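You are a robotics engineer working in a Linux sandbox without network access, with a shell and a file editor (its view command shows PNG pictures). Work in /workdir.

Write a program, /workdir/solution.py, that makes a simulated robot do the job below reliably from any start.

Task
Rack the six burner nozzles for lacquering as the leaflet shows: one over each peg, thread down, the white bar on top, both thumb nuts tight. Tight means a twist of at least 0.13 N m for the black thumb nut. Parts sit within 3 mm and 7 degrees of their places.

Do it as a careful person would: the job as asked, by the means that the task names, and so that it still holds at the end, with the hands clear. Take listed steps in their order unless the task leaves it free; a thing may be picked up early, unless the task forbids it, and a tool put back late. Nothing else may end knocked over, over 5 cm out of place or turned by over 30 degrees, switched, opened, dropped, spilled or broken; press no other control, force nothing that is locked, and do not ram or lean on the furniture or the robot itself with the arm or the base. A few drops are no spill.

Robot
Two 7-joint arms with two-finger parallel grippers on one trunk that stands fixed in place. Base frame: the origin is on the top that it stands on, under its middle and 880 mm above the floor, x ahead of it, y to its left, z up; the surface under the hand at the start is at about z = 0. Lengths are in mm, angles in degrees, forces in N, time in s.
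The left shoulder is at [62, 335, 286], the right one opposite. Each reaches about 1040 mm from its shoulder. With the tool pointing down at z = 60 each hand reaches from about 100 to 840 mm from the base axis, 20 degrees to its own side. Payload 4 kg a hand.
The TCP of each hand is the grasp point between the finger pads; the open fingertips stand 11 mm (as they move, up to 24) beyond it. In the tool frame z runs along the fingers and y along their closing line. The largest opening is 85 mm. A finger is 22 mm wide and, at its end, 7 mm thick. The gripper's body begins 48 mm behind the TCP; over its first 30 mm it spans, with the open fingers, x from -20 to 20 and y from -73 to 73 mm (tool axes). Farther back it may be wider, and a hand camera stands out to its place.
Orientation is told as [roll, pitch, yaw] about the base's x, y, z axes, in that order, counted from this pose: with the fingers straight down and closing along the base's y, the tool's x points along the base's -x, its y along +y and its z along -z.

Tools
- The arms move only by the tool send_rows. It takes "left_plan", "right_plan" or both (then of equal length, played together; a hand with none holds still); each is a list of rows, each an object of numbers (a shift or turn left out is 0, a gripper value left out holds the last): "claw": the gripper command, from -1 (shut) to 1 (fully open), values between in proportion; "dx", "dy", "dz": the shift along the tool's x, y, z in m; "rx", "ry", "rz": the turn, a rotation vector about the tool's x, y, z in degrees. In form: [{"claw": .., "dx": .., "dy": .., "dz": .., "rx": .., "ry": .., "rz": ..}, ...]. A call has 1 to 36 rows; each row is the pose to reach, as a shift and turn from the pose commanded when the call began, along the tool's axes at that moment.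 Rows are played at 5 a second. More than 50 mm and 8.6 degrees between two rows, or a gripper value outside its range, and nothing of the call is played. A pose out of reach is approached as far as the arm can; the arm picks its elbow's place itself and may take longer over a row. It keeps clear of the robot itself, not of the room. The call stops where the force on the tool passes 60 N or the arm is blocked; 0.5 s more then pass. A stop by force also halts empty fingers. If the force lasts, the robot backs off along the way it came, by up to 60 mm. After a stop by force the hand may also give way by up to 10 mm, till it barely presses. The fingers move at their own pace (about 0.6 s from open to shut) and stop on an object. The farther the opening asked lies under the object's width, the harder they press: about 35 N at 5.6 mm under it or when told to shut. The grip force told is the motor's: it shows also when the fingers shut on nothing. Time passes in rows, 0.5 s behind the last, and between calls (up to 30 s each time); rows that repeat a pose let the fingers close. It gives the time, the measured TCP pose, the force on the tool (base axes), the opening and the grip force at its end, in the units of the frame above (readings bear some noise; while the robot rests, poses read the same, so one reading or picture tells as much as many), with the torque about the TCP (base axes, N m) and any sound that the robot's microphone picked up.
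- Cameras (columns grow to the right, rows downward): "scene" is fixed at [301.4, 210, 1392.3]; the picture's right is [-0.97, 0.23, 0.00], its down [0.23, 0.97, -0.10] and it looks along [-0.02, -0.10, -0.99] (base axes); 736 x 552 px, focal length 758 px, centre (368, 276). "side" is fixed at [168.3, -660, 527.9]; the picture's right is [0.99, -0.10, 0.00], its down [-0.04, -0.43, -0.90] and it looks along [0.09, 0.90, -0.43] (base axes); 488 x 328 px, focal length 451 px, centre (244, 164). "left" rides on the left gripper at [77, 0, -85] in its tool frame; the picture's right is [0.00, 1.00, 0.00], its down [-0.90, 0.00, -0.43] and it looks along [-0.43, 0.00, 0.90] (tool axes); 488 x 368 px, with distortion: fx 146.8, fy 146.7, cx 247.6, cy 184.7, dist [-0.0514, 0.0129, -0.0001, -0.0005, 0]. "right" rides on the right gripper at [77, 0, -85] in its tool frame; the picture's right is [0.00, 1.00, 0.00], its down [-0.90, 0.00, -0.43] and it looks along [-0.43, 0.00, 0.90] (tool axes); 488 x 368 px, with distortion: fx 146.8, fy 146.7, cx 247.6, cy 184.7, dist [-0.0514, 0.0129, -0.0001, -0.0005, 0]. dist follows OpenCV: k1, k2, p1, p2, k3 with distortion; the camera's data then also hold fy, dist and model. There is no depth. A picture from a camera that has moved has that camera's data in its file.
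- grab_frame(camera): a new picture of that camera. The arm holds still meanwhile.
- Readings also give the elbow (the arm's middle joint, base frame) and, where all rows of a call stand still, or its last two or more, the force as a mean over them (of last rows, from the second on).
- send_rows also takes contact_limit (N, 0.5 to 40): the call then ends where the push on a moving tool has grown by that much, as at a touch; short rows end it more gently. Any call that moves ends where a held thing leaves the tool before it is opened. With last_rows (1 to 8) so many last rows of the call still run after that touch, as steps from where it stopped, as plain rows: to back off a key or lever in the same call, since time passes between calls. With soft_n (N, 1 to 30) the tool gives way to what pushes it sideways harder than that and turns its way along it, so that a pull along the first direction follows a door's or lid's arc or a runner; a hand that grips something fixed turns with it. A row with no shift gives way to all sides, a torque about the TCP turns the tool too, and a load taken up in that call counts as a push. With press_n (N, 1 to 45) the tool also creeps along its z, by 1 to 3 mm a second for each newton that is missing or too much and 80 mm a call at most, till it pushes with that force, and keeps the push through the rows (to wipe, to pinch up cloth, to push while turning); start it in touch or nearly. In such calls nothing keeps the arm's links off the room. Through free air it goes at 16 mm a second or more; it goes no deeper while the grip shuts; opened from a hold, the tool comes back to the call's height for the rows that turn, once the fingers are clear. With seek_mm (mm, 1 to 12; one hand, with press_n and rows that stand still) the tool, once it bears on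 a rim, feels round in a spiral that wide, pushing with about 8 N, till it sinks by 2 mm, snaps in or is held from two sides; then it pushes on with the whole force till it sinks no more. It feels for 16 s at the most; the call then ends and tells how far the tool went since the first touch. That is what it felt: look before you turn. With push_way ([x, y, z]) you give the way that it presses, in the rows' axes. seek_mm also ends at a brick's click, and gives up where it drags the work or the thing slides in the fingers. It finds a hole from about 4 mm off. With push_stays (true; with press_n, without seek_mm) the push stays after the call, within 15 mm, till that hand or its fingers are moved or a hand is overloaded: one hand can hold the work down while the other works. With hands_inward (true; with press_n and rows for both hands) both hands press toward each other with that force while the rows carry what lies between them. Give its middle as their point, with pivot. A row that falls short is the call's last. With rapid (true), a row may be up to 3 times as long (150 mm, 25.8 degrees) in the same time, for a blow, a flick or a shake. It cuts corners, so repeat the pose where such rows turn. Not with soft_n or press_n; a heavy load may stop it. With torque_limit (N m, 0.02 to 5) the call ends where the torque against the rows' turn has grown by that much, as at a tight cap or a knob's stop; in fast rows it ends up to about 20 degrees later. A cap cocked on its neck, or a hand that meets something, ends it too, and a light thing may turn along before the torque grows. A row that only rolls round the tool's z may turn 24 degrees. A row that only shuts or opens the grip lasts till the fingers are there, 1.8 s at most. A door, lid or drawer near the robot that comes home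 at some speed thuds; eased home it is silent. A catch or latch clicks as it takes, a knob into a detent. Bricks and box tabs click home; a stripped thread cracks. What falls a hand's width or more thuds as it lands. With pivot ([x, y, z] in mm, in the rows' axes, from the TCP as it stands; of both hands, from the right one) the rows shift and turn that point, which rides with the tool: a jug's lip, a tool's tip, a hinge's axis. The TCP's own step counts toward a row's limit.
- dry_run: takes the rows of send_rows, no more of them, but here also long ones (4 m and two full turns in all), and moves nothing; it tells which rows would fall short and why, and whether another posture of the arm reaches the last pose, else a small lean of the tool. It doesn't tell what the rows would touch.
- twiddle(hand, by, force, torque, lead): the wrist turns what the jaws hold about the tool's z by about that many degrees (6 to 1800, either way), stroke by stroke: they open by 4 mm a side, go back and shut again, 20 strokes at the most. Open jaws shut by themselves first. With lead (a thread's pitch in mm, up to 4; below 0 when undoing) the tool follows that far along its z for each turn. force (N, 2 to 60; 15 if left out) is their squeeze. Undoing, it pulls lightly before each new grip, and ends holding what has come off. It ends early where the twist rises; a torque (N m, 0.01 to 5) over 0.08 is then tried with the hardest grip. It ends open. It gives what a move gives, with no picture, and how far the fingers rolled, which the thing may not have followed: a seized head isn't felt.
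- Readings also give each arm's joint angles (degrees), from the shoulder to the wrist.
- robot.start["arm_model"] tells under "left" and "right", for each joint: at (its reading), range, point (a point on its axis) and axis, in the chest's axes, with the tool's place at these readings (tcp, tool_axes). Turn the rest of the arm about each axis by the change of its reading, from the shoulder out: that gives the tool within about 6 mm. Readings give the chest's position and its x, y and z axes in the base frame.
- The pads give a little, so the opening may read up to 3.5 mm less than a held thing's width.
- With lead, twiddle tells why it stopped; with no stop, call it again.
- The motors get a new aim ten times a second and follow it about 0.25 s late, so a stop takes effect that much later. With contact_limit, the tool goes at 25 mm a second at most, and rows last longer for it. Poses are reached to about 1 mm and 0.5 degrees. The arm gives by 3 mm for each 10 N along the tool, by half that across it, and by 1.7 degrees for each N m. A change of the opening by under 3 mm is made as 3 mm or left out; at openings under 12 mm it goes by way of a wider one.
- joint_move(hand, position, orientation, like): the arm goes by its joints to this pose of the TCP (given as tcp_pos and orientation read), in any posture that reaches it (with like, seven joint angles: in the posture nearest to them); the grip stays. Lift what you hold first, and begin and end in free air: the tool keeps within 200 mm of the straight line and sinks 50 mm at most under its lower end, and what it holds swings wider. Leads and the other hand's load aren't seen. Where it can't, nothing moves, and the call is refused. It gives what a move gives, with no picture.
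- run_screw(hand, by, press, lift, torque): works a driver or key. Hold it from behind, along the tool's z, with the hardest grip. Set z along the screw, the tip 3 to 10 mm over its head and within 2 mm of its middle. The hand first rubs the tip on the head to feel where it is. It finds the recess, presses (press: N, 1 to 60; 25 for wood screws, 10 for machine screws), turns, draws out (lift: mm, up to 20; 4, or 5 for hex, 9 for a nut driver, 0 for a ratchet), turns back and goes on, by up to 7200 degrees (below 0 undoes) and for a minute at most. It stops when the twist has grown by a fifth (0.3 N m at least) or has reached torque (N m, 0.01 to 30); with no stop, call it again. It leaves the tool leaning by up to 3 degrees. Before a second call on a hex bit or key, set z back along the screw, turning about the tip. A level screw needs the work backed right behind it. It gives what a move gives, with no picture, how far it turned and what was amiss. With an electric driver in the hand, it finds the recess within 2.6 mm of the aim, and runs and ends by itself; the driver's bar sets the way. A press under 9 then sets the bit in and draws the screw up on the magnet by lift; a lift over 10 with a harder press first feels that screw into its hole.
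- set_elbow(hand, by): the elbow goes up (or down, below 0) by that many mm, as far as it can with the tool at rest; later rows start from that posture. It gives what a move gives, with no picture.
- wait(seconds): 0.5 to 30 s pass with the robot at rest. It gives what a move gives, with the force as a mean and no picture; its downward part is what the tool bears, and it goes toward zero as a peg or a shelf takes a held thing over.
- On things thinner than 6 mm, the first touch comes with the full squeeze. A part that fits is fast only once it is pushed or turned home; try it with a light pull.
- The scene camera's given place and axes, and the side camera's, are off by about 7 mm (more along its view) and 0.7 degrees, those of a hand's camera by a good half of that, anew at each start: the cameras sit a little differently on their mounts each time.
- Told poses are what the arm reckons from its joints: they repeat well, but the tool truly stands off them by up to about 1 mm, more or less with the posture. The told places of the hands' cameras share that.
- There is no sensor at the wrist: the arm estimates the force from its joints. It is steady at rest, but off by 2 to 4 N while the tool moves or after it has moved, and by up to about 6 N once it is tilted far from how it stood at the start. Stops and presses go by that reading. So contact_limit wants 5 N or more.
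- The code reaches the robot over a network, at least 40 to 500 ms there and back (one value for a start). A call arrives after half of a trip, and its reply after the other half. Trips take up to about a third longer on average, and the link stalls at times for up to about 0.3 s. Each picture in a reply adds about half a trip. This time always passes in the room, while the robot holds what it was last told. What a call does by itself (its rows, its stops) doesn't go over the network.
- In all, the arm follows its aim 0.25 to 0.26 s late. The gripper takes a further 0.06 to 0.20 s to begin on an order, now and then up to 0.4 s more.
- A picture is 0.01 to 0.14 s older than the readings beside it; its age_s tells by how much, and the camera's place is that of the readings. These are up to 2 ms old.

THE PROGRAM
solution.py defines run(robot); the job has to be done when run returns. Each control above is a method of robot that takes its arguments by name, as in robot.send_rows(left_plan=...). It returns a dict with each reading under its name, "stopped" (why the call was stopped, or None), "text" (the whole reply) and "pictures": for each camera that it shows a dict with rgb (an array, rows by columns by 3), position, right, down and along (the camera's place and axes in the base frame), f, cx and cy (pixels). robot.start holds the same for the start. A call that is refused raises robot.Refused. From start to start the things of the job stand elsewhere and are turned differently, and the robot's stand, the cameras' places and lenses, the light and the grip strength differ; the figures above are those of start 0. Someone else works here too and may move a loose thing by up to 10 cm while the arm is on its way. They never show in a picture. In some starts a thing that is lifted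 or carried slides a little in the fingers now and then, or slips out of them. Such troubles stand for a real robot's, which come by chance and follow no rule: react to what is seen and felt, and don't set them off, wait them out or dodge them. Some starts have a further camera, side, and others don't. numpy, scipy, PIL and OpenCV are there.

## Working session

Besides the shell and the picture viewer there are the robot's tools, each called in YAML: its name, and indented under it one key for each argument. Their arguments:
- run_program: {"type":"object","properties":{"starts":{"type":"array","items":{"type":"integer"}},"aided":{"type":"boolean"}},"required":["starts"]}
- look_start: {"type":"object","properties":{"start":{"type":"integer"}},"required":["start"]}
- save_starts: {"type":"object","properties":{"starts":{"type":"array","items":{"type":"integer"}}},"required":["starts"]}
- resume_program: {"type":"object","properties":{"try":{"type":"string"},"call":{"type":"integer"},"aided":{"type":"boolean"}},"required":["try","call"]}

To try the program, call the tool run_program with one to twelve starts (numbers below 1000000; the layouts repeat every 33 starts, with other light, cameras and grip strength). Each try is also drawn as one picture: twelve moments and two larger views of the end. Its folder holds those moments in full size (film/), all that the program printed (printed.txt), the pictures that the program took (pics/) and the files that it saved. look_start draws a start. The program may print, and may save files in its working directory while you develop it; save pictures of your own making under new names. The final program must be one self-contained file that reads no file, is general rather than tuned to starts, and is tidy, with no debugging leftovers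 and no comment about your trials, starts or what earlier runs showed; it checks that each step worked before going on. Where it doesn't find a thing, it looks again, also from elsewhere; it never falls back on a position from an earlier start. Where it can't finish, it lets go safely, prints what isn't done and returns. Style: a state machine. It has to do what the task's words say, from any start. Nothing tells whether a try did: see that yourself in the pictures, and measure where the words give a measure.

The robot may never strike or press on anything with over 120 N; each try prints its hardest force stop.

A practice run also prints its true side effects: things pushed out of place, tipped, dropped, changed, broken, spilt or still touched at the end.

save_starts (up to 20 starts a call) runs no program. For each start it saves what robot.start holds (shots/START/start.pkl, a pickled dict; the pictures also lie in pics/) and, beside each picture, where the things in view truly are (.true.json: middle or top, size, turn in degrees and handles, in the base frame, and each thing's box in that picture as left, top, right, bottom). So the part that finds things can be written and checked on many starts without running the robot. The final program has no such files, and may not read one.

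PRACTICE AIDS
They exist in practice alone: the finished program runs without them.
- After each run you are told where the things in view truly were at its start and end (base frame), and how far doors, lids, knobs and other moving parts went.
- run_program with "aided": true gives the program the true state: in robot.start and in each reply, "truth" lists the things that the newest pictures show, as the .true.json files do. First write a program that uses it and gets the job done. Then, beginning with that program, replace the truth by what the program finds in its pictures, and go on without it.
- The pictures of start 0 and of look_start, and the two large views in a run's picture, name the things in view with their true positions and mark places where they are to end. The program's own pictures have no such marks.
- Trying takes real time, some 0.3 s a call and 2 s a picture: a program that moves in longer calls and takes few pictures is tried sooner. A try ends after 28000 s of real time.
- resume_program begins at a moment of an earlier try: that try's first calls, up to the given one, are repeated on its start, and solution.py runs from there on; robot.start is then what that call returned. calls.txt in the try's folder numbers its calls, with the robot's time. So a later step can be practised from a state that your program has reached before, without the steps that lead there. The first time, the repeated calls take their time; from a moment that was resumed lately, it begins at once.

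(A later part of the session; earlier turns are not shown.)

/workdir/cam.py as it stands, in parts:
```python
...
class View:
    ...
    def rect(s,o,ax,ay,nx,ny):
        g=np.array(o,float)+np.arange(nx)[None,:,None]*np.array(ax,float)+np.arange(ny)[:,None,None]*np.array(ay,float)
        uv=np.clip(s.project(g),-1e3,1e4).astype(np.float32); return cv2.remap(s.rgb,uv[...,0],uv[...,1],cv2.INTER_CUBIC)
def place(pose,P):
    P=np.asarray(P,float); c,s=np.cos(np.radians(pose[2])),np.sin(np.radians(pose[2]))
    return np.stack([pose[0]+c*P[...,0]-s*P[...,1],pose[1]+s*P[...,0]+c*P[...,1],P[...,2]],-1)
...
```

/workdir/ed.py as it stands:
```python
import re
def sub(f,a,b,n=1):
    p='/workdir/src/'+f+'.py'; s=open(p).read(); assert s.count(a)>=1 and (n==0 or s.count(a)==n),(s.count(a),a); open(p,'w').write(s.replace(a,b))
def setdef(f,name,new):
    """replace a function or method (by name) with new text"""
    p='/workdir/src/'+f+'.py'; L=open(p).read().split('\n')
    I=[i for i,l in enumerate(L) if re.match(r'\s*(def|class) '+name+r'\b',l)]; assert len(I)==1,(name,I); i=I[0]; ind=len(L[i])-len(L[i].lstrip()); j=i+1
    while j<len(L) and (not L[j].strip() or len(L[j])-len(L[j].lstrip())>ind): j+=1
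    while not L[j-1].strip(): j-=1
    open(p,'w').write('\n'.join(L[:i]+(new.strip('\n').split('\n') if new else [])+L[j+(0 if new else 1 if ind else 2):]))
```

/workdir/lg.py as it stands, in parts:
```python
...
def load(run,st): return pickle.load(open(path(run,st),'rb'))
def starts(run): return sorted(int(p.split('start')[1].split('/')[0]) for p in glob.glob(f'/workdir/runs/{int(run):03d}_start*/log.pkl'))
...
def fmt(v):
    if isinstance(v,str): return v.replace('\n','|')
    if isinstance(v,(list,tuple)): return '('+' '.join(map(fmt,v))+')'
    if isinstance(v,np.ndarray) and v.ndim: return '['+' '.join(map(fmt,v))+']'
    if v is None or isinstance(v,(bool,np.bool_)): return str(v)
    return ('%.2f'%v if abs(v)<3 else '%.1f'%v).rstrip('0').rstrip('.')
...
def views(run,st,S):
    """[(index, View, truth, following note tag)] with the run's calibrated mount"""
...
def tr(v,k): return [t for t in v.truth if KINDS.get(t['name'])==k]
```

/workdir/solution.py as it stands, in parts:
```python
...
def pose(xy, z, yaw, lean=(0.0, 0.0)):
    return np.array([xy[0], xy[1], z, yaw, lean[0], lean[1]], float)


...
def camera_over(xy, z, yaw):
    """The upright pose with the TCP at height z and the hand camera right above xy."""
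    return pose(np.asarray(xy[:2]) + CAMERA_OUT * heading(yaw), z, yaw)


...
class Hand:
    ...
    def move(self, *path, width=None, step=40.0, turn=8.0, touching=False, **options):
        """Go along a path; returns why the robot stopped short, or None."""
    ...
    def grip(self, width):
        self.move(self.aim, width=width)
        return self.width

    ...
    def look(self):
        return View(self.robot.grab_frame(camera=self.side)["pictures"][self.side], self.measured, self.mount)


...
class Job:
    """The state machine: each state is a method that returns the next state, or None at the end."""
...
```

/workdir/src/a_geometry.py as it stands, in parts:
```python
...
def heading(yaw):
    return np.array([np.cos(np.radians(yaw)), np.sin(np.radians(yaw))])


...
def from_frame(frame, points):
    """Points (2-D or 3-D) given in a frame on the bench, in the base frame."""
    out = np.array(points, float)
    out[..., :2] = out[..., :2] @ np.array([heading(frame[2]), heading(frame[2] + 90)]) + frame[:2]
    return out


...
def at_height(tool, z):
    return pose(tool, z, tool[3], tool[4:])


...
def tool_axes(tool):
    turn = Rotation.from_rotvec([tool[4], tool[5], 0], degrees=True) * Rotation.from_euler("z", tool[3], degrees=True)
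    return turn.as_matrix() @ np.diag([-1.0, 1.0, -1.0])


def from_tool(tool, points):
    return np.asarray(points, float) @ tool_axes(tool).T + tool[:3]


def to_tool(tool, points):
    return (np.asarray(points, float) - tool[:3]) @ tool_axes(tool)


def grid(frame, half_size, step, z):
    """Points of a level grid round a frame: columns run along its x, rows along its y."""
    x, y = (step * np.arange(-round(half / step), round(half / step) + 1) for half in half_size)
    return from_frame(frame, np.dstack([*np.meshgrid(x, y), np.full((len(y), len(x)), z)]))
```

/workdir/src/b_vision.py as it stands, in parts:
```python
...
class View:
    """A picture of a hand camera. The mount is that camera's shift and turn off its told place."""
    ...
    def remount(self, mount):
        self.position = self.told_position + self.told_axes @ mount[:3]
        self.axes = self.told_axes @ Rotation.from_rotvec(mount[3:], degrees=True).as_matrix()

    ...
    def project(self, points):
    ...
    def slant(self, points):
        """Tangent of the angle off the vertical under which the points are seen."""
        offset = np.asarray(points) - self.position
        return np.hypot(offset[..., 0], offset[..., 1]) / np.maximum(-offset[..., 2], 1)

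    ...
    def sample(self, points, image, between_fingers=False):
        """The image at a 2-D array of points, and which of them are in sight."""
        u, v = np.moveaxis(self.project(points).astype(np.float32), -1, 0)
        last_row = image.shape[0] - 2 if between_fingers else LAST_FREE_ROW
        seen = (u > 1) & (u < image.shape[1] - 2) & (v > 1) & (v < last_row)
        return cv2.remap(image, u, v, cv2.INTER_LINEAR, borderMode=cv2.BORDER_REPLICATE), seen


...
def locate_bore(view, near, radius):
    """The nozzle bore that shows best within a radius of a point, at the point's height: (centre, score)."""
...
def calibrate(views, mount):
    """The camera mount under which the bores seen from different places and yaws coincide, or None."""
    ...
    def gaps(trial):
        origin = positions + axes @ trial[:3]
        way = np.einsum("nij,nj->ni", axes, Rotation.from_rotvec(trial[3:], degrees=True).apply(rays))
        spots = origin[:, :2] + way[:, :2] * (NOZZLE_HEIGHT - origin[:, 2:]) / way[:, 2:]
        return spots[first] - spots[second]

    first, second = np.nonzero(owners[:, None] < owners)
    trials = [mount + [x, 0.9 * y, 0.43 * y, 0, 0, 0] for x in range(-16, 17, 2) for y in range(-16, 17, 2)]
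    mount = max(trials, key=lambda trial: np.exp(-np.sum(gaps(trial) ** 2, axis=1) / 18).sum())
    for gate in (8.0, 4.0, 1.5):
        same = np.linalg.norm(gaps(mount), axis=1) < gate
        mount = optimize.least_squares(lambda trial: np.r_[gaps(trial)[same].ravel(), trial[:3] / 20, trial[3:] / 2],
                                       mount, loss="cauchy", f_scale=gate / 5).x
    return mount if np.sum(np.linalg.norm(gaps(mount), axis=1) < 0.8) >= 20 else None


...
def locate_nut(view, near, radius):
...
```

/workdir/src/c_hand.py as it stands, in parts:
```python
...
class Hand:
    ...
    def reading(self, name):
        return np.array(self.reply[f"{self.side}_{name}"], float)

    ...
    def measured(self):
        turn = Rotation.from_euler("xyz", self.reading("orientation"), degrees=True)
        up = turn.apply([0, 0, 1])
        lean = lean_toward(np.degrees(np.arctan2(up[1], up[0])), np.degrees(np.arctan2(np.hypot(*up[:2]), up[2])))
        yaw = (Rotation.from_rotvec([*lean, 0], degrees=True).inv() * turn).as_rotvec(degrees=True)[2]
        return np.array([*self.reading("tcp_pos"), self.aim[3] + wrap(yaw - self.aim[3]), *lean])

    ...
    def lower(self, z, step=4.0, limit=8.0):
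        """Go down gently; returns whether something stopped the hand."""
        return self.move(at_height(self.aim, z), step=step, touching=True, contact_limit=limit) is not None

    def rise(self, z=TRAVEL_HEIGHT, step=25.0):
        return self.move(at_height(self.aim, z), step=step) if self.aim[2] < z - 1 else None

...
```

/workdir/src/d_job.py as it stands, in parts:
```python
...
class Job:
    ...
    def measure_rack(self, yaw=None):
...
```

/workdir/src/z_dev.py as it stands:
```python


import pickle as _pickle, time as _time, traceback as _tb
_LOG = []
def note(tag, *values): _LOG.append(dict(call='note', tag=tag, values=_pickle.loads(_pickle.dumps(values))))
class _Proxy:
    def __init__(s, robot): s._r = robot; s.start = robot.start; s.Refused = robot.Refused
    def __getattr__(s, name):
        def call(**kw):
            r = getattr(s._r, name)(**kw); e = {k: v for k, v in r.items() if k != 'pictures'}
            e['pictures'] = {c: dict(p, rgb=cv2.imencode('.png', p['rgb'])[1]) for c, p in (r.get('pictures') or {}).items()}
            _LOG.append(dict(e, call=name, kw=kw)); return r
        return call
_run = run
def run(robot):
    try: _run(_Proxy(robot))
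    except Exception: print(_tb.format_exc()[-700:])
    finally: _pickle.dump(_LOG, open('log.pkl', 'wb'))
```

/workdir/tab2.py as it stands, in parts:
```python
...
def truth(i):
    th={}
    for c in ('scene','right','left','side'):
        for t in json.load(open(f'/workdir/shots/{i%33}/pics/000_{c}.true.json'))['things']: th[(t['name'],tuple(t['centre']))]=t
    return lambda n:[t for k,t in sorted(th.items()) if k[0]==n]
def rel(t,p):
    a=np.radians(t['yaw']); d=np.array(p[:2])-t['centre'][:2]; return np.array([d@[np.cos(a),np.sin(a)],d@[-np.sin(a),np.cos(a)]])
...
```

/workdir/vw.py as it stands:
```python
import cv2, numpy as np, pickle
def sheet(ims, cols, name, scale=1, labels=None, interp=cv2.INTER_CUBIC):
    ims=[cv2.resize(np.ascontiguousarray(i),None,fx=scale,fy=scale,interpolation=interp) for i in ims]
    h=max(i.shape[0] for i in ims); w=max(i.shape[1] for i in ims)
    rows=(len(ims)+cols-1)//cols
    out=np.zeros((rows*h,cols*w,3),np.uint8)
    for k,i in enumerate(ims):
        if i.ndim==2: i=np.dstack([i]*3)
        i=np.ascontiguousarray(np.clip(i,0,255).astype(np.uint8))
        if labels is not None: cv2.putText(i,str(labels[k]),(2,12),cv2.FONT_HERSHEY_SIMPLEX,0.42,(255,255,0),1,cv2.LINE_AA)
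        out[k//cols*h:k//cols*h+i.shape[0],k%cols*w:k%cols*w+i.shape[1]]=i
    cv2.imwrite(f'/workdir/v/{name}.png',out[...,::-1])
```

View /workdir/v/a.png

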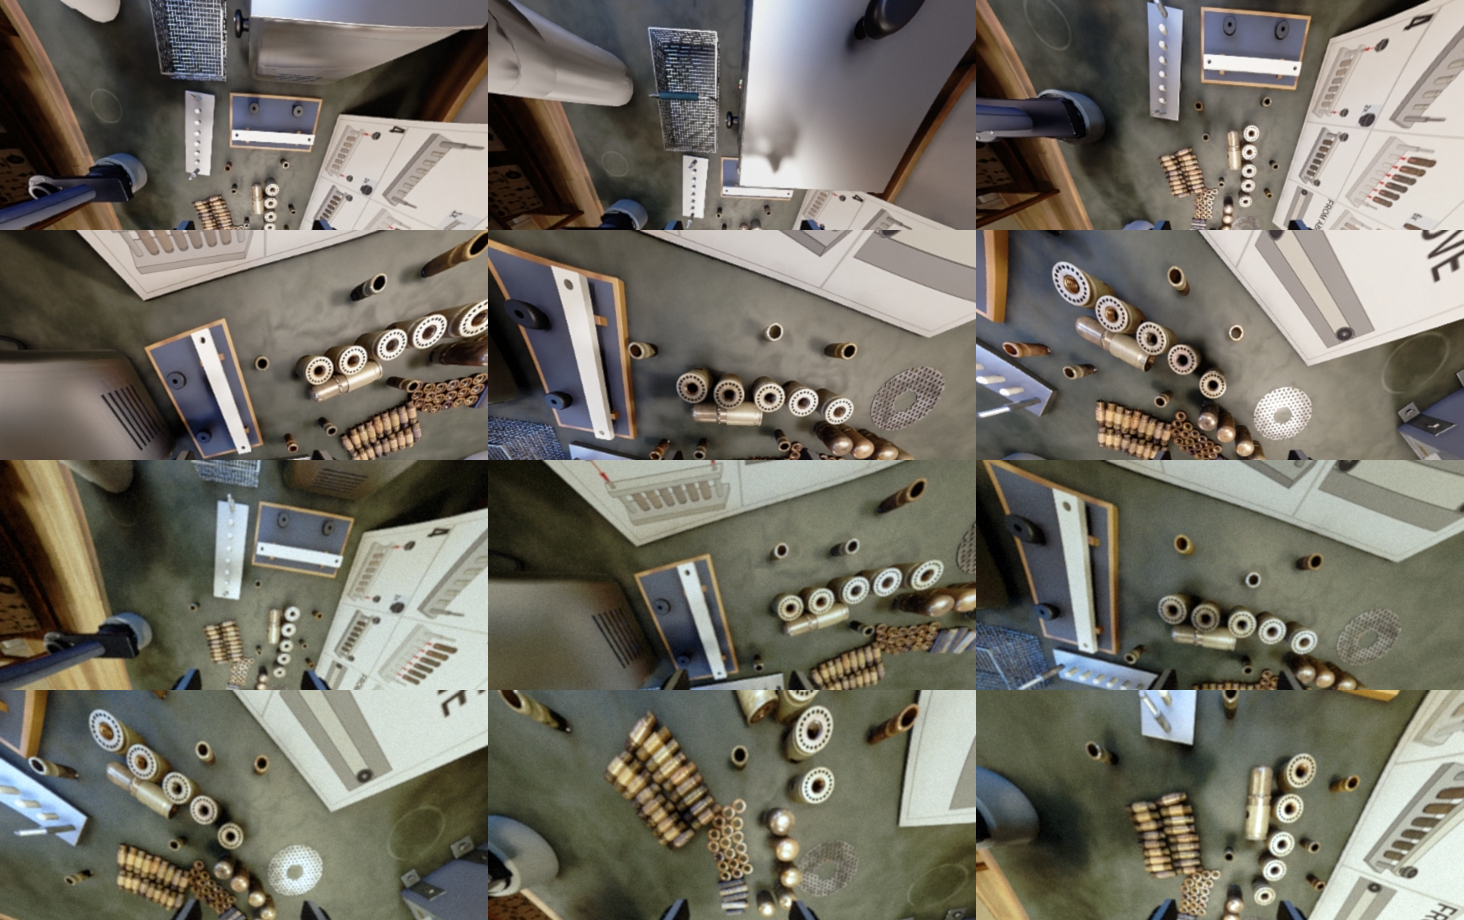

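```bash
cd /workdir && python - <<'E'
from lg import *; from vw import *; import solution as S, inspect, collections
src=inspect.getsource(S.calibrate).replace("    for gate in","    print(len(rays),mount)\n    for gate in").replace("    return mount if","        print('  ',gate,same.sum(),mount,np.median(np.linalg.norm(gaps(mount)[same],axis=1)))\n    return mount if")
exec(src,S.__dict__)
for st,k in ((12,3),(16,1),(10,1)):
    V=views(14,st,S)[k:k+9]
    for v in V: v.remount(np.zeros(6))
    S.calibrate(V,np.zeros(6))
c=collections.Counter()
for run in (13,14):
  for st in starts(run):
    for e in load(run,st):
        for k in e:
            if not k.startswith(('left','right','chest')): c[k if 'sound' not in k and 'hear' not in k else (k,str(e[k])[:60],st)]+=1
print(c)
E
python lg.py 14 7,11 pic,over,bar | awk '/==/||/over/||/pic/' | cut -c1-70 | grep -B3 -E "over 1[56].[0-9] \[3|bar over"
```

```text
28 [-6.   14.4   6.88  0.    0.    0.  ]
   8.0 6 [-5.13 -6.12 13.18  0.53 -0.26  0.62] 0.35851112129458085
   4.0 15 [-5.07 -3.69 11.84  0.08 -0.08  0.45] 0.4089918306603316
   1.5 19 [-4.7  -3.87 11.52 -0.03 -0.07  0.39] 0.3846665701849811
38 [-6.   -1.8  -0.86  0.    0.    0.  ]
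   8.0 47 [ 1.12  1.19  0.27  0.8  -1.72 -1.01] 2.0819821906163813
   4.0 35 [ 2.08  0.04  0.22  0.55 -1.97 -1.07] 1.1378151074790297
   1.5 19 [ 1.05 -0.34  0.61  0.52 -1.71 -0.84] 0.4177661677265741
31 [-4.  0.  0.  0.  0.  0.]
   8.0 35 [-3.46 -0.67 -3.72 -0.41 -0.18 -0.14] 0.25786844486989574
   4.0 33 [-3.56 -0.34 -3.78 -0.32 -0.14 -0.11] 0.22243784232021346
   1.5 29 [-3.54 -0.29 -3.8  -0.3  -0.15 -0.1 ] 0.18807133454653216
Counter({'call': 5328, 'stopped': 4271, 'text': 4271, 'truth': 4271, 'pictures': 4271, 'kw': 4271, 'clock': 2698, 'tag': 1057, 'values': 1057, 'taken': 840, 'every row is in reach': 703, 'fingers rolled': 69, 'strokes': 69, 'stopped in row 3 (right hand)': 4, 'stopped in row 2 (right hand)': 4, 'stopped in row 12 (right hand)': 4, 'stopped in row 13 (right hand)': 3, 'stopped in row 10 (right hand)': 2, 'stopped in row 5 (right hand)': 2, 'stopped in row 1 (right hand)': 1, 'stopped in row 4 (right hand)': 1, 'stopped in row 11 (right hand)': 1, ('heard', 'thud, thud', 14): 1, 'the right tool went since the first touch': 1})
144   pic nz[0.1 0.2 -27.2] y105 t1
149   pic nz[-0.2 0.7 -31.4] y105 t1
154   pic nz[0.3 0.9 -31.2] y105 t1
155 184s over 15.7 [3 0.23 -0] 1.18
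--
192   pic bar[0 0.2 -19.4] y7 t0
197   pic bar[0.4 -0.5 -19] y15 t0
202   pic bar[-0.2 -0.3 -19.2] y-75 t0
203 244s bar over 19.9 [0.63 -0.4 0 0.47 0.15 -0]
--
122   pic nz[-0.1 0.4 -27] y-80 t0
127   pic nz[-0.2 1.3 -31.8] y-76 t0
132   pic nz[-0.5 0.3 -32.2] y-76 t0
133 104s over 15.6 [3.7 0.14 -0.01] 0.79
--
193   pic bar[-0.2 1 -18.7] y6 t0
198   pic bar[0 0.4 -18] y14 t0
203   pic bar[0 0.7 -20.2] y-76 t0
204 163s bar over 20 [-0.01 -0.06 -0 4.2 0.77 -0.01]
```

```bash
cd /workdir
python - <<'E'
from lg import *; from vw import *; import solution as S
from tab2 import truth
ims=[];F={0:[],1:[]}
for run in (13,14):
  for st in starts(run):
    L=load(run,st); k=[i for i,e in enumerate(L) if e.get('tag')=='nozzles']
    if not k: continue
    V=[v for v in views(run,st,S) if v.i<k[0] and v.tool[2]<200]
    T=np.array([t['centre'][:2] for t in truth(st)('burner nozzle')])
    out=[]
    for c in L[k[0]]['values'][0]:
        isn=np.linalg.norm(T-c[:2],axis=1).min()<3; P=np.r_[c[:2],34]; ff=[];ww=[]
        for v in V:
            if v.slant(P)>1 or not v.sample(P[None,None],v.grey)[1].all(): continue
            q,sc=S.locate_bore(v,P,2 if isn else 8)
            a=S.heading(np.arange(0,360,15)).T; rr=np.array([2,6.8,9,11,13.5])
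            pr=v.sample(q+np.c_[a,np.zeros(24)][None]*rr[:,None,None],v.grey)[0]+10
            f=np.r_[sc,np.log(np.median(pr[1])/np.median(pr[2:],axis=1))]; ff.append(f); ww.append(np.exp(-(v.slant(P)/.8)**2))
            if sc>.6: F[int(isn)].append(f)
        if ff: out.append((isn,c[2],np.average(ff,0,ww)))
    print(st,'nz',fmt(np.min([np.r_[o[1],o[2][1:]] for o in out if o[0]],0)),'other',[fmt(np.r_[o[1],o[2][1:]]) for o in out if not o[0]][:3])
for k in F: print(k,len(F[k]),np.percentile(F[k],[2,10,50,90,98],axis=0).T)
E
```

```text
1 nz [1.68 0.3 0.32 0.27] other ['[0.7 -0.29 -0.21 -0.1]', '[0.68 -0.29 -0.16 -0.09]', '[0.66 -0.3 -0.18 -0.14]']
2 nz [1.33 0.27 0.31 0.3] other ['[0.89 -0.18 -0.19 -0.14]', '[0.84 -0.32 -0.24 -0.1]', '[0.83 -0.23 -0.2 -0.08]']
3 nz [1.48 0.25 0.3 0.27] other ['[0.61 -0.27 -0.17 -0.1]', '[0.58 -0.3 -0.17 -0.08]', '[0.55 -0.35 -0.23 -0.09]']
4 nz [1.58 0.34 0.35 0.32] other ['[0.95 -0.29 -0.19 -0.12]', '[0.82 -0.31 -0.19 -0.07]', '[0.79 -0.36 -0.19 -0.09]']
5 nz [1.45 0.21 0.23 0.2] other ['[0.73 -0.32 -0.23 -0.12]', '[0.73 -0.38 -0.24 -0.12]', '[0.68 -0.37 -0.24 -0.1]']
6 nz [1.36 0.35 0.33 0.31] other ['[0.9 -0.33 -0.22 -0.12]', '[0.85 -0.35 -0.26 -0.09]', '[0.8 -0.5 -0.36 -0.26]']
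7 nz [1.28 0.34 0.32 0.29] other ['[0.73 -0.36 -0.24 -0.1]', '[0.71 -0.36 -0.22 -0.09]', '[0.64 -0.37 -0.25 -0.16]']
8 nz [1.51 0.23 0.24 0.24] other ['[0.79 -0.38 -0.26 -0.11]', '[0.77 -0.35 -0.25 -0.11]', '[0.73 -0.28 -0.16 -0.07]']
10 nz [1.54 0.27 0.24 0.21] other ['[0.88 -0.34 -0.22 -0.1]', '[0.83 -0.43 -0.31 -0.13]', '[0.8 -0.34 -0.26 -0.13]']
11 nz [1.37 0.28 0.27 0.27] other ['[0.85 -0.22 -0.19 -0.08]', '[0.85 -0.28 -0.18 -0.13]', '[0.78 -0.25 -0.22 -0.08]']
13 nz [1.25 0.47 0.47 0.46] other ['[0.72 -0.38 -0.27 -0.1]', '[0.61 -0.41 -0.33 -0.15]', '[0.59 -0.31 -0.27 -0.08]']
14 nz [1.42 0.11 0.15 0.12] other ['[0.63 -0.36 -0.23 -0.11]', '[0.61 -0.32 -0.19 -0.09]', '[0.6 -0.3 -0.18 -0.1]']
15 nz [1.51 0.16 0.13 0.11] other ['[0.84 -0.31 -0.24 -0.09]', '[0.82 -0.21 -0.15 -0.08]', '[0.81 -0.31 -0.21 -0.08]']
19 nz [1.35 0.28 0.29 0.26] other ['[0.75 -0.42 -0.27 -0.1]', '[0.7 -0.25 -0.17 -0.03]', '[0.69 -0.36 -0.23 -0.13]']
20 nz [1.48 0.26 0.28 0.25] other ['[0.77 -0.32 -0.19 -0.09]', '[0.73 -0.33 -0.21 -0.11]', '[0.71 -0.41 -0.28 -0.15]']
0 322 [[ 1.  1.  2.  2.  2.]
 [-1. -0. -0. -0.  0.]
 [-0. -0. -0. -0. -0.]
 [-0. -0. -0. -0.  0.]]
1 394 [[1. 2. 2. 2. 3.]
 [0. 0. 0. 1. 1.]
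 [0. 0. 0. 1. 1.]
 [0. 0. 0. 1. 1.]]
```

```bash
cd /workdir && python - <<'E'
from lg import *; from vw import *; import solution as S
for st in (7,10):
  L=load(14,st)
  for i,e in enumerate(L):
    if 'right_tcp_pos' in e: r=e
    if e.get('tag') in ('find rack','nozzles','bar grip','bar in','nut','nut grip','nut on') or e.get('tag')=='twiddle' and st==7: print(st,e['tag'],r['right_orientation'][2],np.round(r['right_joint angles']),np.round(r['right_elbow']))
print([e['text'] for e in load(14,7)[-12:] if e['call']=='dry_run'][0])
ims=[]
for st in (6,20):
  for v in views(14,st,S):
    if v.tag=='grip':
        for t in tr(v,'nz'):
            c=np.array(t['centre']); d=c-v.position; h=np.hypot(*d[:2])
            if 60<h<130 and c[2]<20 and v.project(c)[1]<185 and v.project(c+[0,0,20])[1]>3:
                r=np.r_[-d[1],d[0],0]/h; P=c+np.arange(-16,16,.2)[None,:,None]*r+np.arange(35,-35,-.2)[:,None,None]*np.array([0,0,1.])
                ims.append(np.clip(v.sample(P,v.rgb)[0]*1.5,0,255))
sheet(ims[:8],8,'a')
E
```

```text
7 find rack -89.8 [62. 22.  9. 83. -4. 75. 38.] [ 141. -190.  674.]
7 nozzles -74.7 [ 63.  28.   0. 107.   0.  44.  42.] [ 153. -157.  658.]
7 bar grip 7.1 [ 48.  58. -23.  67.  23.  59. 115.] [304. -72. 511.]
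7 bar in -74.6 [66. 40. -5. 97.  4. 43. 32.] [175. -84. 607.]
7 nut -82.2 [54. 47. -2. 74.  1. 59. 42.] [245. -81. 571.]
7 nut grip 97.4 [  77.   54.   32.   82.  -49.   48. -108.] [142.   3. 529.]
7 nut on 97.7 [ 79.  30.  31. 122. -52.  32. -90.] [ 107. -120.  648.]
7 twiddle 134.9 [ 76.  33.  20. 109. -17.  41. -92.] [ 121. -105.  636.]
7 twiddle 134.9 [ 74.  33.  16. 109. -15.  41. -94.] [ 131. -108.  636.]
7 twiddle 134.5 [ 74.  34.  16. 108. -13.  42. -96.] [ 131. -104.  634.]
7 twiddle 144.6 [ 72.  34.  13. 108. -11.  41. -88.] [ 140. -108.  634.]
7 nut -82.5 [ 45.  49. -21.  74.  18.  60.  30.] [ 289. -112.  563.]
10 find rack -90.0 [ 42.  24. -21.  83.   9.  75.  26.] [ 191. -222.  671.]
10 nozzles -94.8 [ 41.  28. -25. 111.  17.  44.  10.] [ 212. -207.  659.]
10 bar grip -5.0 [ 28.  59. -44.  79.  43.  59.  95.] [ 378. -166.  508.]
10 bar in -94.8 [ 49.  41. -22. 101.  21.  43.   3.] [ 242. -127.  606.]
10 nut -94.8 [ 33.  44. -25.  85.  21.  55.  21.] [ 308. -174.  588.]
10 nut grip 84.9 [  61.   47.   14.   92.  -32.   34. -122.] [214. -60. 570.]
10 nut on 85.1 [  61.   25.   10.  128.  -38.   20. -112.] [ 152. -175.  666.]
10 nut -94.9 [ 37.  43. -18.  86.  15.  53.  26.] [ 290. -161.  595.]
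10 nut grip 85.2 [  55.   53.   19.   79.  -36.   44. -115.] [257. -57. 538.]
10 nut on 85.0 [  78.   38.   22.  102.  -35.   34. -129.] [122. -76. 615.]
every row is in reach
```

View /workdir/v/a.png

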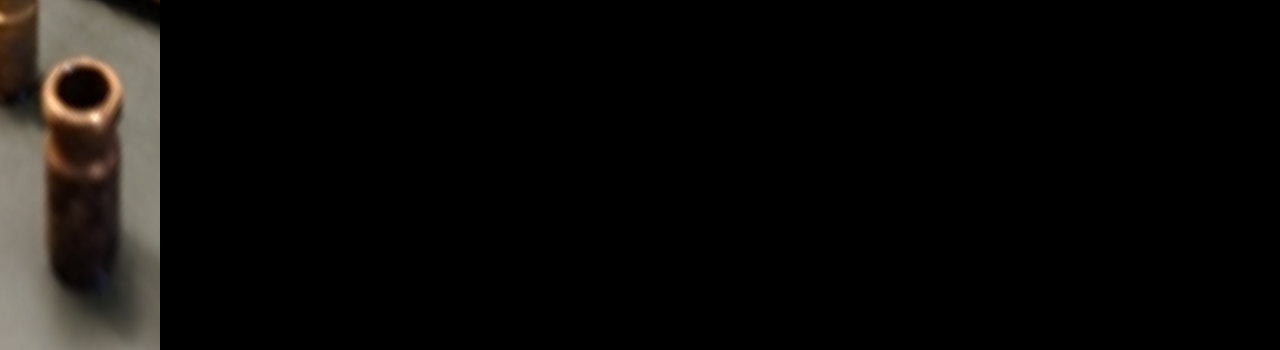

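```bash
cd /workdir && cat > mkexp.py <<'E'
import sys; from lg import *
def mk(run,st,idx,code):
    """solution.py = sources + experiment main(job) with the state of a run before log index idx"""
    L=load(run,st)[:idx]; last=lambda t:[e['values'][0] for e in L if e.get('tag')==t][-1].tolist()
    src=''.join(open(f).read() for f in sorted(glob.glob('/workdir/src/[a-y]_*.py')))
    src+='\n\n'+code+f'''
def run(robot):
    job=Job(robot); job.hand.mount=np.array({last('mount')}); job.rack=np.array({last('rack')}); job.board=np.array({last('board')})
    if job.hand.aim[3]>50: job.hand.aim[3]-=360
    main(job,job.hand)
'''+open('/workdir/src/z_dev.py').read()
    open('/workdir/solution.py','w').write(src); print('call',sum(e['call']!='note' for e in L))
E
python - <<'E'
from mkexp import *
mk(14,8,82,'''
def main(job,hand):
    hand.grip(30)
    c=np.array([491,147.])
    hand.move(camera_over(c,125,-108)); hand.look()
    hand.move(camera_over(c,85,-108)); hand.look()
    t=[t for t in _LOG[-1]['truth'] if t['tilt']>60 and 'nozzle' in t['name']]; note('t',t)
    hand.move(pose(c,110,-18)); hand.look()
''')
E
head -3 runs/014_start8/calls.txt | cut -c1-100; tail -4 runs/014_start8/calls.txt | cut -c1-100
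```

```text
call 68
1 1.1 s wait
2 2.4 s wait
3 3.7 s send_rows
67 70.8 s send_rows
68 71.1 s grab_frame
69 72.5 s send_rows
70 72.7 s grab_frame
```

resume_program:
  try: "014_start8"
  call: 68
  aided: true

```text
start 8: the program ran to its end; ended at 83 s after 9 calls; force stops 0; side effects: none; picture: runs/015_start8/film.png
truly, at the start (base frame, mm): steel lacquering rack middle [214.0, 203.0, 33.0], turned -85.0 degrees; burner nozzle middle [183.0, 64.0, 17.0], turned -178.0 degrees; burner nozzle middle [159.0, 156.0, 17.0], turned -101.0 degrees; burner nozzle middle [352.0, -3.0, 17.0], turned -22.0 degrees; burner nozzle middle [339.0, 152.0, 17.0], turned -5.0 degrees; burner nozzle middle [223.0, 85.0, 17.0], turned -111.0 degrees; burner nozzle middle [428.0, 141.0, 17.0], turned 179.0 degrees; white keeper bar middle [361.0, 230.0, 23.0], turned 7.0 degrees; black thumb nut middle [310.0, 277.0, 17.0], turned 97.0 degrees; black thumb nut middle [399.0, 288.0, 17.0], turned 97.0 degrees; cleaner lid middle [355.0, 466.0, 223.0], turned -83.0 degrees; ultrasonic cleaner plug middle [646.0, 542.0, 170.0], turned -83.0 degrees; ultrasonic cleaner middle [355.0, 466.0, 105.0], turned -83.0 degrees; lid middle [310.0, 667.0, 164.0], turned -83.0 degrees; air chamber middle [401.0, 36.0, 21.0], turned 9.0 degrees; air chamber middle [408.0, 0.0, 21.0], turned -28.0 degrees
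truly, at the end (base frame, mm): steel lacquering rack middle [214.0, 203.0, 33.0], turned -85.0 degrees; burner nozzle middle [183.0, 64.0, 17.0], turned -178.0 degrees; burner nozzle middle [159.0, 156.0, 17.0], turned -101.0 degrees; burner nozzle middle [352.0, -3.0, 17.0], turned -22.0 degrees; burner nozzle middle [491.0, 147.0, 8.0], turned -18.0 degrees; burner nozzle middle [223.0, 85.0, 17.0], turned -111.0 degrees; burner nozzle middle [219.0, 148.0, 28.0], turned 180.0 degrees; white keeper bar middle [361.0, 230.0, 23.0], turned 7.0 degrees; black thumb nut middle [310.0, 277.0, 17.0], turned 97.0 degrees; black thumb nut middle [399.0, 288.0, 17.0], turned 97.0 degrees; nozzle rack leaflet middle [599.0, 87.0, 115.0], turned -84.0 degrees; air chamber middle [386.0, 114.0, 21.0], turned -75.0 degrees; air chamber middle [391.0, 77.0, 21.0], turned -155.0 degrees; air chamber middle [401.0, 36.0, 21.0], turned 9.0 degrees; domed cap middle [354.0, 90.0, 15.0], turned -164.0 degrees; air chamber middle [366.0, 50.0, 15.0], turned -164.0 degrees
```

```bash
cd /workdir && python - <<'E'
from mkexp import *; from vw import *; import solution as S
m=[e['values'][0] for e in load(14,8) if e.get('tag')=='mount'][0]
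V=views(15,8,S); ims=[v.rgb[:250] for v in V]
for v in V:
    v.remount(m); ims.append(np.clip(v.sample(S.grid([491,147,-108],(48,25),.2,8),v.rgb,True)[0]*1.5,0,255))
sheet(ims,3,'a'); print([e['values'] for e in load(15,8) if e.get('tag')=='t'])
L=load(14,10); i=[i for i,e in enumerate(L) if e.get('tag')=='nut over'][0]
mk(14,10,i,'''
def main(job,hand):
    ori=hand.aim[3:].copy(); held=np.array([0,0,14.])
    for off in ((1,0),(-1,0),(0,1),(0,-1),(1.7,0),(-1.7,0),(0,1.7),(0,-1.7),(2.5,0),(0,2.5),(-2.5,0),(0,-2.5),(3.5,0)):
        hand.rise(); job.measure_rack(job.rack[2]-180)
        goal=np.r_[from_frame(job.rack,[78+off[0],off[1],82]),ori]; goal[:3]=from_tool(goal,-held)
        hand.move(at_height(goal,120)); hand.move(at_height(goal,goal[2]+8),step=15)
        hand.lower(goal[2]-9,1.5,7); a=hand.measured[2]-goal[2]; b=c=None
        if a>-6:
            hand.lower(goal[2]-10,1.5,12); b=hand.measured[2]-goal[2]
            if b>-6:
                hand.move(at_height(hand.aim,hand.measured[2]+1),touching=True)
                hand.move(hand.aim,hand.aim,hand.aim,press_n=8,seek_mm=3,push_way=[float(x) for x in -tool_axes(hand.aim)[2]]); c=(hand.measured-goal)[:3]
        note('try',off,a,b,c,hand.reading('force'),hand.width)
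        v=hand.look(); note('seen',to_tool(v.tool,locate_nut(v,from_tool(v.tool,held),6)[0]))
        if hand.width<5: break
''')
E
```

```text
[([{'name': 'burner nozzle', 'centre': [491.0, 147.0, 8.0], 'size': [16.0, 16.0, 34.0], 'yaw': -18.0, 'tilt': 89, 'foot_top_z': [-3.0, 19.0]}],)]
call 189
```

View /workdir/v/a.png

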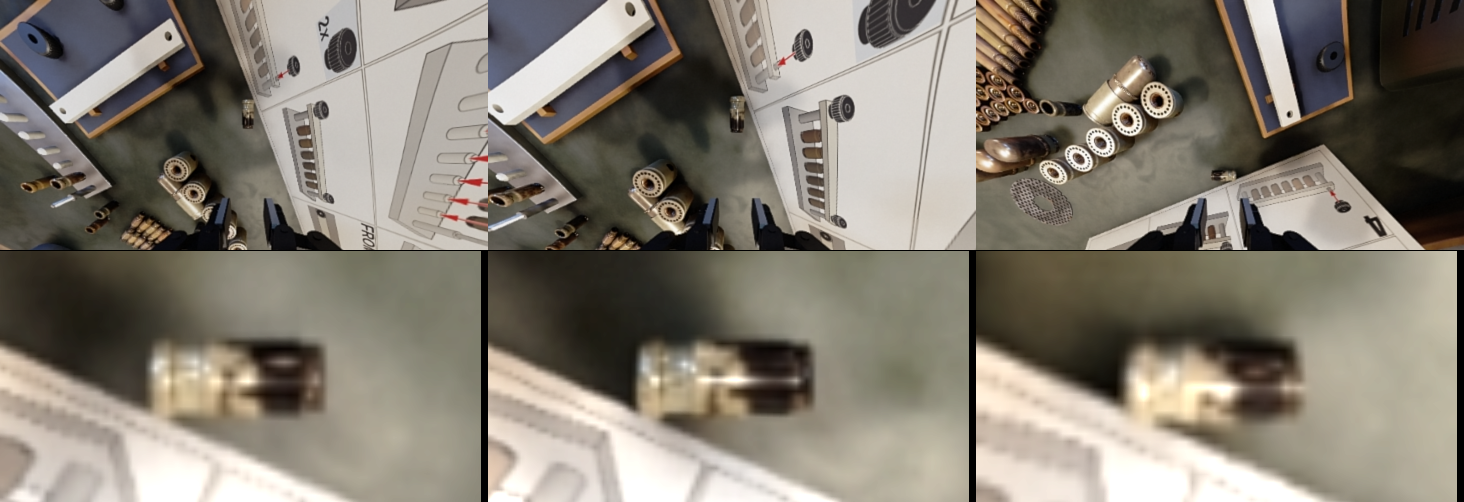

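resume_program:
  try: "014_start10"
  call: 189
  aided: true

```text
start 10: the program ran to its end; ended at 357 s after 122 calls; force stops 0; side effects: nr nut0 is still touched; picture: runs/016_start10/film.png
truly, at the start (base frame, mm): steel lacquering rack middle [266.0, 86.0, 33.0], turned -95.0 degrees; burner nozzle middle [329.0, -61.0, 17.0], turned 67.0 degrees; burner nozzle middle [390.0, 29.0, 17.0], turned 11.0 degrees; burner nozzle middle [203.0, 72.0, 17.0], turned -58.0 degrees; burner nozzle middle [479.0, 9.0, 17.0], turned -87.0 degrees; burner nozzle middle [213.0, -24.0, 17.0], turned 5.0 degrees; burner nozzle middle [347.0, -122.0, 17.0], turned -115.0 degrees; white keeper bar middle [420.0, 103.0, 23.0], turned -5.0 degrees; black thumb nut middle [380.0, 160.0, 17.0], turned 85.0 degrees; black thumb nut middle [469.0, 152.0, 17.0], turned 85.0 degrees; cleaner lid middle [463.0, 335.0, 223.0], turned -95.0 degrees; air chamber middle [418.0, -132.0, 21.0], turned -40.0 degrees; air chamber middle [414.0, -175.0, 21.0], turned -128.0 degrees; air chamber middle [419.0, -96.0, 21.0], turned -3.0 degrees; domed cap middle [371.0, -194.0, 26.0], turned -95.0 degrees; air chamber middle [418.0, -53.0, 21.0], turned -167.0 degrees
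truly, at the end (base frame, mm): steel lacquering rack middle [260.0, 45.0, 33.0], turned -95.0 degrees; burner nozzle middle [265.0, 99.0, 28.0], turned 62.0 degrees; burner nozzle middle [256.0, 12.0, 28.0], turned 17.0 degrees; burner nozzle middle [263.0, 77.0, 28.0], turned -56.0 degrees; burner nozzle middle [261.0, 56.0, 28.0], turned -95.0 degrees; burner nozzle middle [259.0, 34.0, 28.0], turned -4.0 degrees; burner nozzle middle [254.0, -10.0, 28.0], turned -118.0 degrees; white keeper bar middle [260.0, 45.0, 49.0], turned -96.0 degrees; black thumb nut middle [252.0, -33.0, 67.0], turned 99.0 degrees; black thumb nut middle [469.0, 152.0, 17.0], turned 85.0 degrees; threaded pipe nipple middle [268.0, -55.0, 6.0], turned -78.0 degrees; threaded pipe nipple middle [276.0, -69.0, 6.0], turned -85.0 degrees; threaded pipe nipple middle [226.0, -68.0, 6.0], turned -81.0 degrees; threaded pipe nipple middle [230.0, -81.0, 6.0], turned -82.0 degrees; threaded pipe nipple middle [279.0, -82.0, 6.0], turned -85.0 degrees; threaded pipe nipple middle [235.0, -93.0, 6.0], turned -82.0 degrees
truly, parts that move: cleaner timer turns from 0 (shut) to 270 (open) degrees: 0 at the start, 0 to 0 on the way, 0 at the end
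```

```bash
cd /workdir && python lg.py 16 10 try,seen,pic,rack | grep -v "t14$" | cut -c1-130
```

```text
== 10
6 194s rack [265.8 86.6 -94.9] 1 -0.39
10 200s try (1 0) -7.9 None None [-1.4 0.8 3.9] 21.9
11   pic nut[0.3 3.3 -21.7] y85 t0
12 200s seen [-0.73 0.14 14.2]
16   pic nut[-0.1 -3 -21.2] y102 t20
17 203s rack [265 79.4 -95] 1 -0.41
21 209s try (-1 0) -7.3 None None [-1.5 0.1 4] 21.6
22   pic nut[0.6 2.4 -21.3] y101 t5
23 209s seen [-1.21 0.26 14.3]
27   pic nut[-0.5 -3.2 -20.9] y102 t19
28 213s rack [265.1 79.6 -95] 1 -0.43
32 219s try (0 1) -8.2 None None [-1.6 1.7 3.1] 21.6
33   pic nut[0.4 2.1 -21.4] y101 t0
34 219s seen [-0.72 0.22 14.2]
38   pic nut[-0.4 -2.9 -21.7] y101 t20
39 224s rack [265.1 73.1 -94.7] 1 -0.38
43 231s try (0 -1) -8.5 None None [-0.8 3.5 -0.5] 21.6
44   pic nut[-0.1 2.9 -19.1] y99 t5
45 231s seen [-4.2 0.6 15.1]
49   pic nut[-0.8 -2.2 -19.1] y100 t19
50 234s rack [263.8 72.2 -94.6] 0.99 -0.42
55 242s try (1.7 0) -2.68 -9.3 None [-0.3 4 0.9] 21.6
56   pic nut[0.1 2.9 -19.3] y100 t2
57 242s seen [-4.3 0.44 15.1]
61   pic nut[0.1 -1.6 -19.1] y100 t16
62 245s rack [264.1 71.5 -94.7] 1 -0.37
69 258s try (-1.7 0) -4.2 -4.2 [-0.06 -1.09 -10.1] [-0.9 2.4 0.3] 21.6
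70   pic nut[0.4 3 -19.5] y99 t0
71 258s seen [-3.4 0.36 14.9]
75   pic nut[-0.6 -1.4 -19.2] y100 t20
76 261s rack [263.1 64.5 -94.7] 0.99 -0.4
80 267s try (0 1.7) -9 None None [-3.5 2.5 1.4] 21.6
81   pic nut[0 3.1 -18.6] y99 t6
82 267s seen [-4.2 0.12 15.1]
86   pic nut[0 -2.1 -18.9] y100 t19
87 270s rack [263.5 64 -94.6] 1 -0.43
91 276s try (0 -1.7) -8.9 None None [1.4 1.7 0.4] 21.6
92   pic nut[0.6 2.9 -18.7] y99 t5
93 276s seen [-4.7 -0.09 15.2]
97   pic nut[-0.8 -0.9 -18.9] y100 t18
98 279s rack [262.8 63.7 -94.9] 1 -0.43
102 285s try (2.5 0) -8.5 None None [-0.3 3.6 2.2] 21.6
103   pic nut[-0.2 2.9 -18.1] y99 t3
104 285s seen [-5.6 0.55 15.4]
108   pic nut[-0.1 -1 -19.6] y100 t17
109 289s rack [262.5 63.2 -95] 1 -0.39
116 303s try (0 2.5) -4.2 -4.4 [-0.99 -0.68 -10.7] [-0.9 0.8 1.2] 21.6
117   pic nut[0 3.8 -18.9] y99 t0
118 303s seen [-5.7 0.48 15.4]
122   pic nut[-0.2 -1.3 -19.2] y99 t19
123 308s rack [262.3 56.3 -94.6] 1 -0.41
130 321s try (-2.5 0) -3.9 -3.9 [-0.66 -2.63 -10.6] [-1.2 1.4 1] 21.6
131   pic nut[0.7 4 -19] y99 t0
132 321s seen [-5.1 0.59 15.2]
136   pic nut[-0.5 -1.1 -19.1] y100 t19
137 325s rack [260.9 51 -95.1] 1 -0.43
144 338s try (0 -2.5) -3.4 -3.5 [1.37 -1.13 -10.6] [0.6 1.2 0] 21.6
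145   pic nut[0.4 4 -19] y99 t0
146 338s seen [-5.6 0.31 15.4]
150   pic nut[-0.2 -0.3 -18.6] y99 t19
151 341s rack [259.3 44.9 -95.4] 0.96 -0.37
158 357s try (3.5 0) -2.78 -2.98 [0.94 2.8 -9.9] [-1.5 1.3 1.5] 21.6
159   pic nut[-0.2 3.8 -18.7] y99 t5
160 357s seen [-6 0.13 15.6]
```

```bash
cd /workdir
python - <<'E'
from tab2 import *
for i in (9,17,18,24):
    g=truth(i); r=g('steel lacquering rack')[0]; b=g('white keeper bar')[0]
    print(i,r['centre'][:2],r['yaw'],place([*r['centre'][:2],r['yaw']],[[-78,0,0],[78,0,0]])[:,:2].ravel(),b['centre'][:2],b['yaw'],[t['centre'][:2] for t in g('black thumb nut')])
    print('   ',[(rel(r,t['centre']).round().tolist(),int(np.linalg.norm(np.array(t['centre'][:2])-[60,-330]))) for t in g('burner nozzle')])
E
cut -c1-220 runs/012_start18/printed.txt | head -20; sed -n 1,14p ex8.py | cut -c1-200
```

```text
9 [194.0, 261.0] -84.0 [186. 339. 202. 183.] [336.0, 315.0] 7.0 [[285.0, 362.0], [375.0, 373.0]]
    [([78.0, -59.0], 513), ([30.0, 106.0], 621), ([59.0, 227.0], 665), ([178.0, 217.0], 571), ([138.0, 244.0], 618), ([246.0, 249.0], 551)]
17 [177.0, 341.0] -81.0 [165. 418. 189. 264.] [340.0, 387.0] 9.0 [[287.0, 433.0], [376.0, 447.0]]
    [([55.0, 73.0], 658), ([104.0, 74.0], 615), ([144.0, 90.0], 588), ([62.0, 111.0], 669), ([46.0, 149.0], 703), ([109.0, 230.0], 699)]
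18 [178.0, 289.0] -76.0 [159. 365. 197. 213.] [334.0, 346.0] 6.0 [[284.0, 394.0], [373.0, 403.0]]
    [([51.0, 91.0], 631), ([126.0, 78.0], 562), ([148.0, 82.0], 547), ([183.0, 75.0], 516), ([54.0, 144.0], 659), ([158.0, 205.0], 625)]
24 [193.0, 191.0] -85.0 [186. 269. 200. 113.] [337.0, 224.0] 5.0 [[288.0, 273.0], [378.0, 281.0]]
    [([53.0, 72.0], 518), ([115.0, 90.0], 475), ([187.0, 118.0], 436), ([237.0, 147.0], 422), ([95.0, 245.0], 590), ([164.0, 257.0], 553)]
[ 59.5 740.3 399.7] [ -55.5   15.8   48.8   75.5  -11.8   93.9 -167.4] [121.2 432.  689.1]
bar {'stopped': None, 'text': 'every row is in reach', 'every row is in reach': '', 'truth': [{'name': 'steel lacquering rack', 'centre': [178.0, 289.0, 33.0], 'size': [178.0, 60.0, 66.0], 'yaw': -76.0, 'tilt': 0, 'foot_
peg 55 every row is in reach
peg 0 every row is in reach
peg -55 {'stopped': None, 'text': "right hand would fall short: row 1 (row 1: the arm would meet the robot's body; short by 42.0 mm and 3.0 degrees; no clear posture reaches the last pose from here; it does with the tool
peg -78 right hand would fall short: row 1 (row 1: the arm would meet the robot's body; short by 61.0 mm and 4.0 degrees; no clear posture reaches the last pose from here; it does with the tool turned by [15.0, 26.0, 0.0
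stud 0 right hand would fall short: row 1 (row 1: the arm would meet the robot's body; short by 102.0 mm and 42.0 degrees; no clear posture reaches the last pose from here)
stud -45 right hand would fall short: row 1 (row 1: the arm would meet the other arm; short by 90.0 mm and 19.0 degrees; no clear posture reaches the last pose from here; it does with the tool turned by [21.0, 21.0, 0.0]
stud -135 right hand would fall short: row 1 (row 1: the arm would meet the robot's body; short by 60.0 mm and 13.0 degrees; no clear posture reaches the last pose from here; it does with the tool turned by [11.0, 11.0, 
stud -180 right hand would fall short: row 1 (row 1: the arm would meet the robot's body; short by 42.0 mm and 17.0 degrees; no clear posture reaches the last pose from here; it does with the tool turned by [11.0, 11.0, 
stud -225 right hand would fall short: row 1 (row 1: the arm would meet the robot's body; short by 42.0 mm and 26.0 degrees; no clear posture reaches the last pose from here; it does with the tool turned by [11.0, 11.0, 
stud -265 right hand would fall short: row 1 (row 1: the arm would meet the robot's body; short by 37.0 mm and 30.0 degrees; no clear posture reaches the last pose from here; it does with the tool turned by [19.0, 23.0, 
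stud [183.  305.4 116.6] [  0.   -0.1 -89.6] w 31.6 0.1 F [-0.4  1.8  0.9] M [-0.3  -0.12 -0.03] right hand out of reach, approached as far as the arm can: row 5 (row 5: the arm would meet the robot's body; short by 30.0
[159.13 364.68   0.  ] [ 86.4  56.3  19.5  52.5 -16.8  73.5  20. ]
nut right hand would fall short: row 1 (row 1: joint 4 at its end (1 is at the shoulder); short by 39.0 mm and 0.0 degrees; no clear posture reaches the last pose from here; it does with the tool turned by [30.0, 3.0, 0.
nut right hand would fall short: row 1 (row 1: joint 4 at its end (1 is at the shoulder); short by 80.0 mm and 0.0 degrees; no clear posture reaches the last pose from here; it does with the tool turned by [30.0, 3.0, 0.
def main(robot):
    A=Arm(robot,'right'); B=Arm(robot,'left'); S=robot.start
    rack=things(S,'steel')[0]; c=np.array(rack['centre']); c[2]=0; u=rz(rack['yaw'])@[1,0,0]
    bar=things(S,'keeper')[0]; b=np.array(bar['centre']); b[2]=0
    nuts=[np.array(t['centre'])*[1,1,0] for t in things(S,'thumb')]
    B.go([B.p[0],B.p[1],400]); B.go([330,640,400],R_of([0,0,45])); B.go([60,740,400],R_of([0,0,90])); print(B.p,B['joint angles'],B['elbow'])
    def dry(tag,p,R,full=False):
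        d=A.aR.T@(p-A.ap); rv=Rot.from_matrix(A.aR.T@R).as_rotvec(degrees=True)
        r=robot.dry_run(right_plan=[dict(dx=d[0]/1e3,dy=d[1]/1e3,dz=d[2]/1e3,rx=rv[0],ry=rv[1],rz=rv[2])])
        print(tag,r if full else r['text'][:230])
    A.go([300,0,200],down(0),w=32)
    dry('bar',b+[0,0,42],down(bar['yaw']),True)
    A.go(c+[60,-120,130],down(-90))
    for s in (55,0,-55,-78): dry(f'peg {s}',c+s*u+[0,0,55 if s>-70 else 82],down(rack['yaw']),s==-55)
```

```bash
cd /workdir && python - <<'E'
from vw import *; from cam import *
ims=[]
for i in (17,18):
    s=pickle.load(open(f'shots/{i}/start.pkl','rb')); v=View(s['pictures']['scene'])
    ims.append(v.rect([650,600,0],[0,-1.4,0],[-1.4,0,0],700,560))
sheet(ims,2,'a')
E
```

```text
(no output)
```

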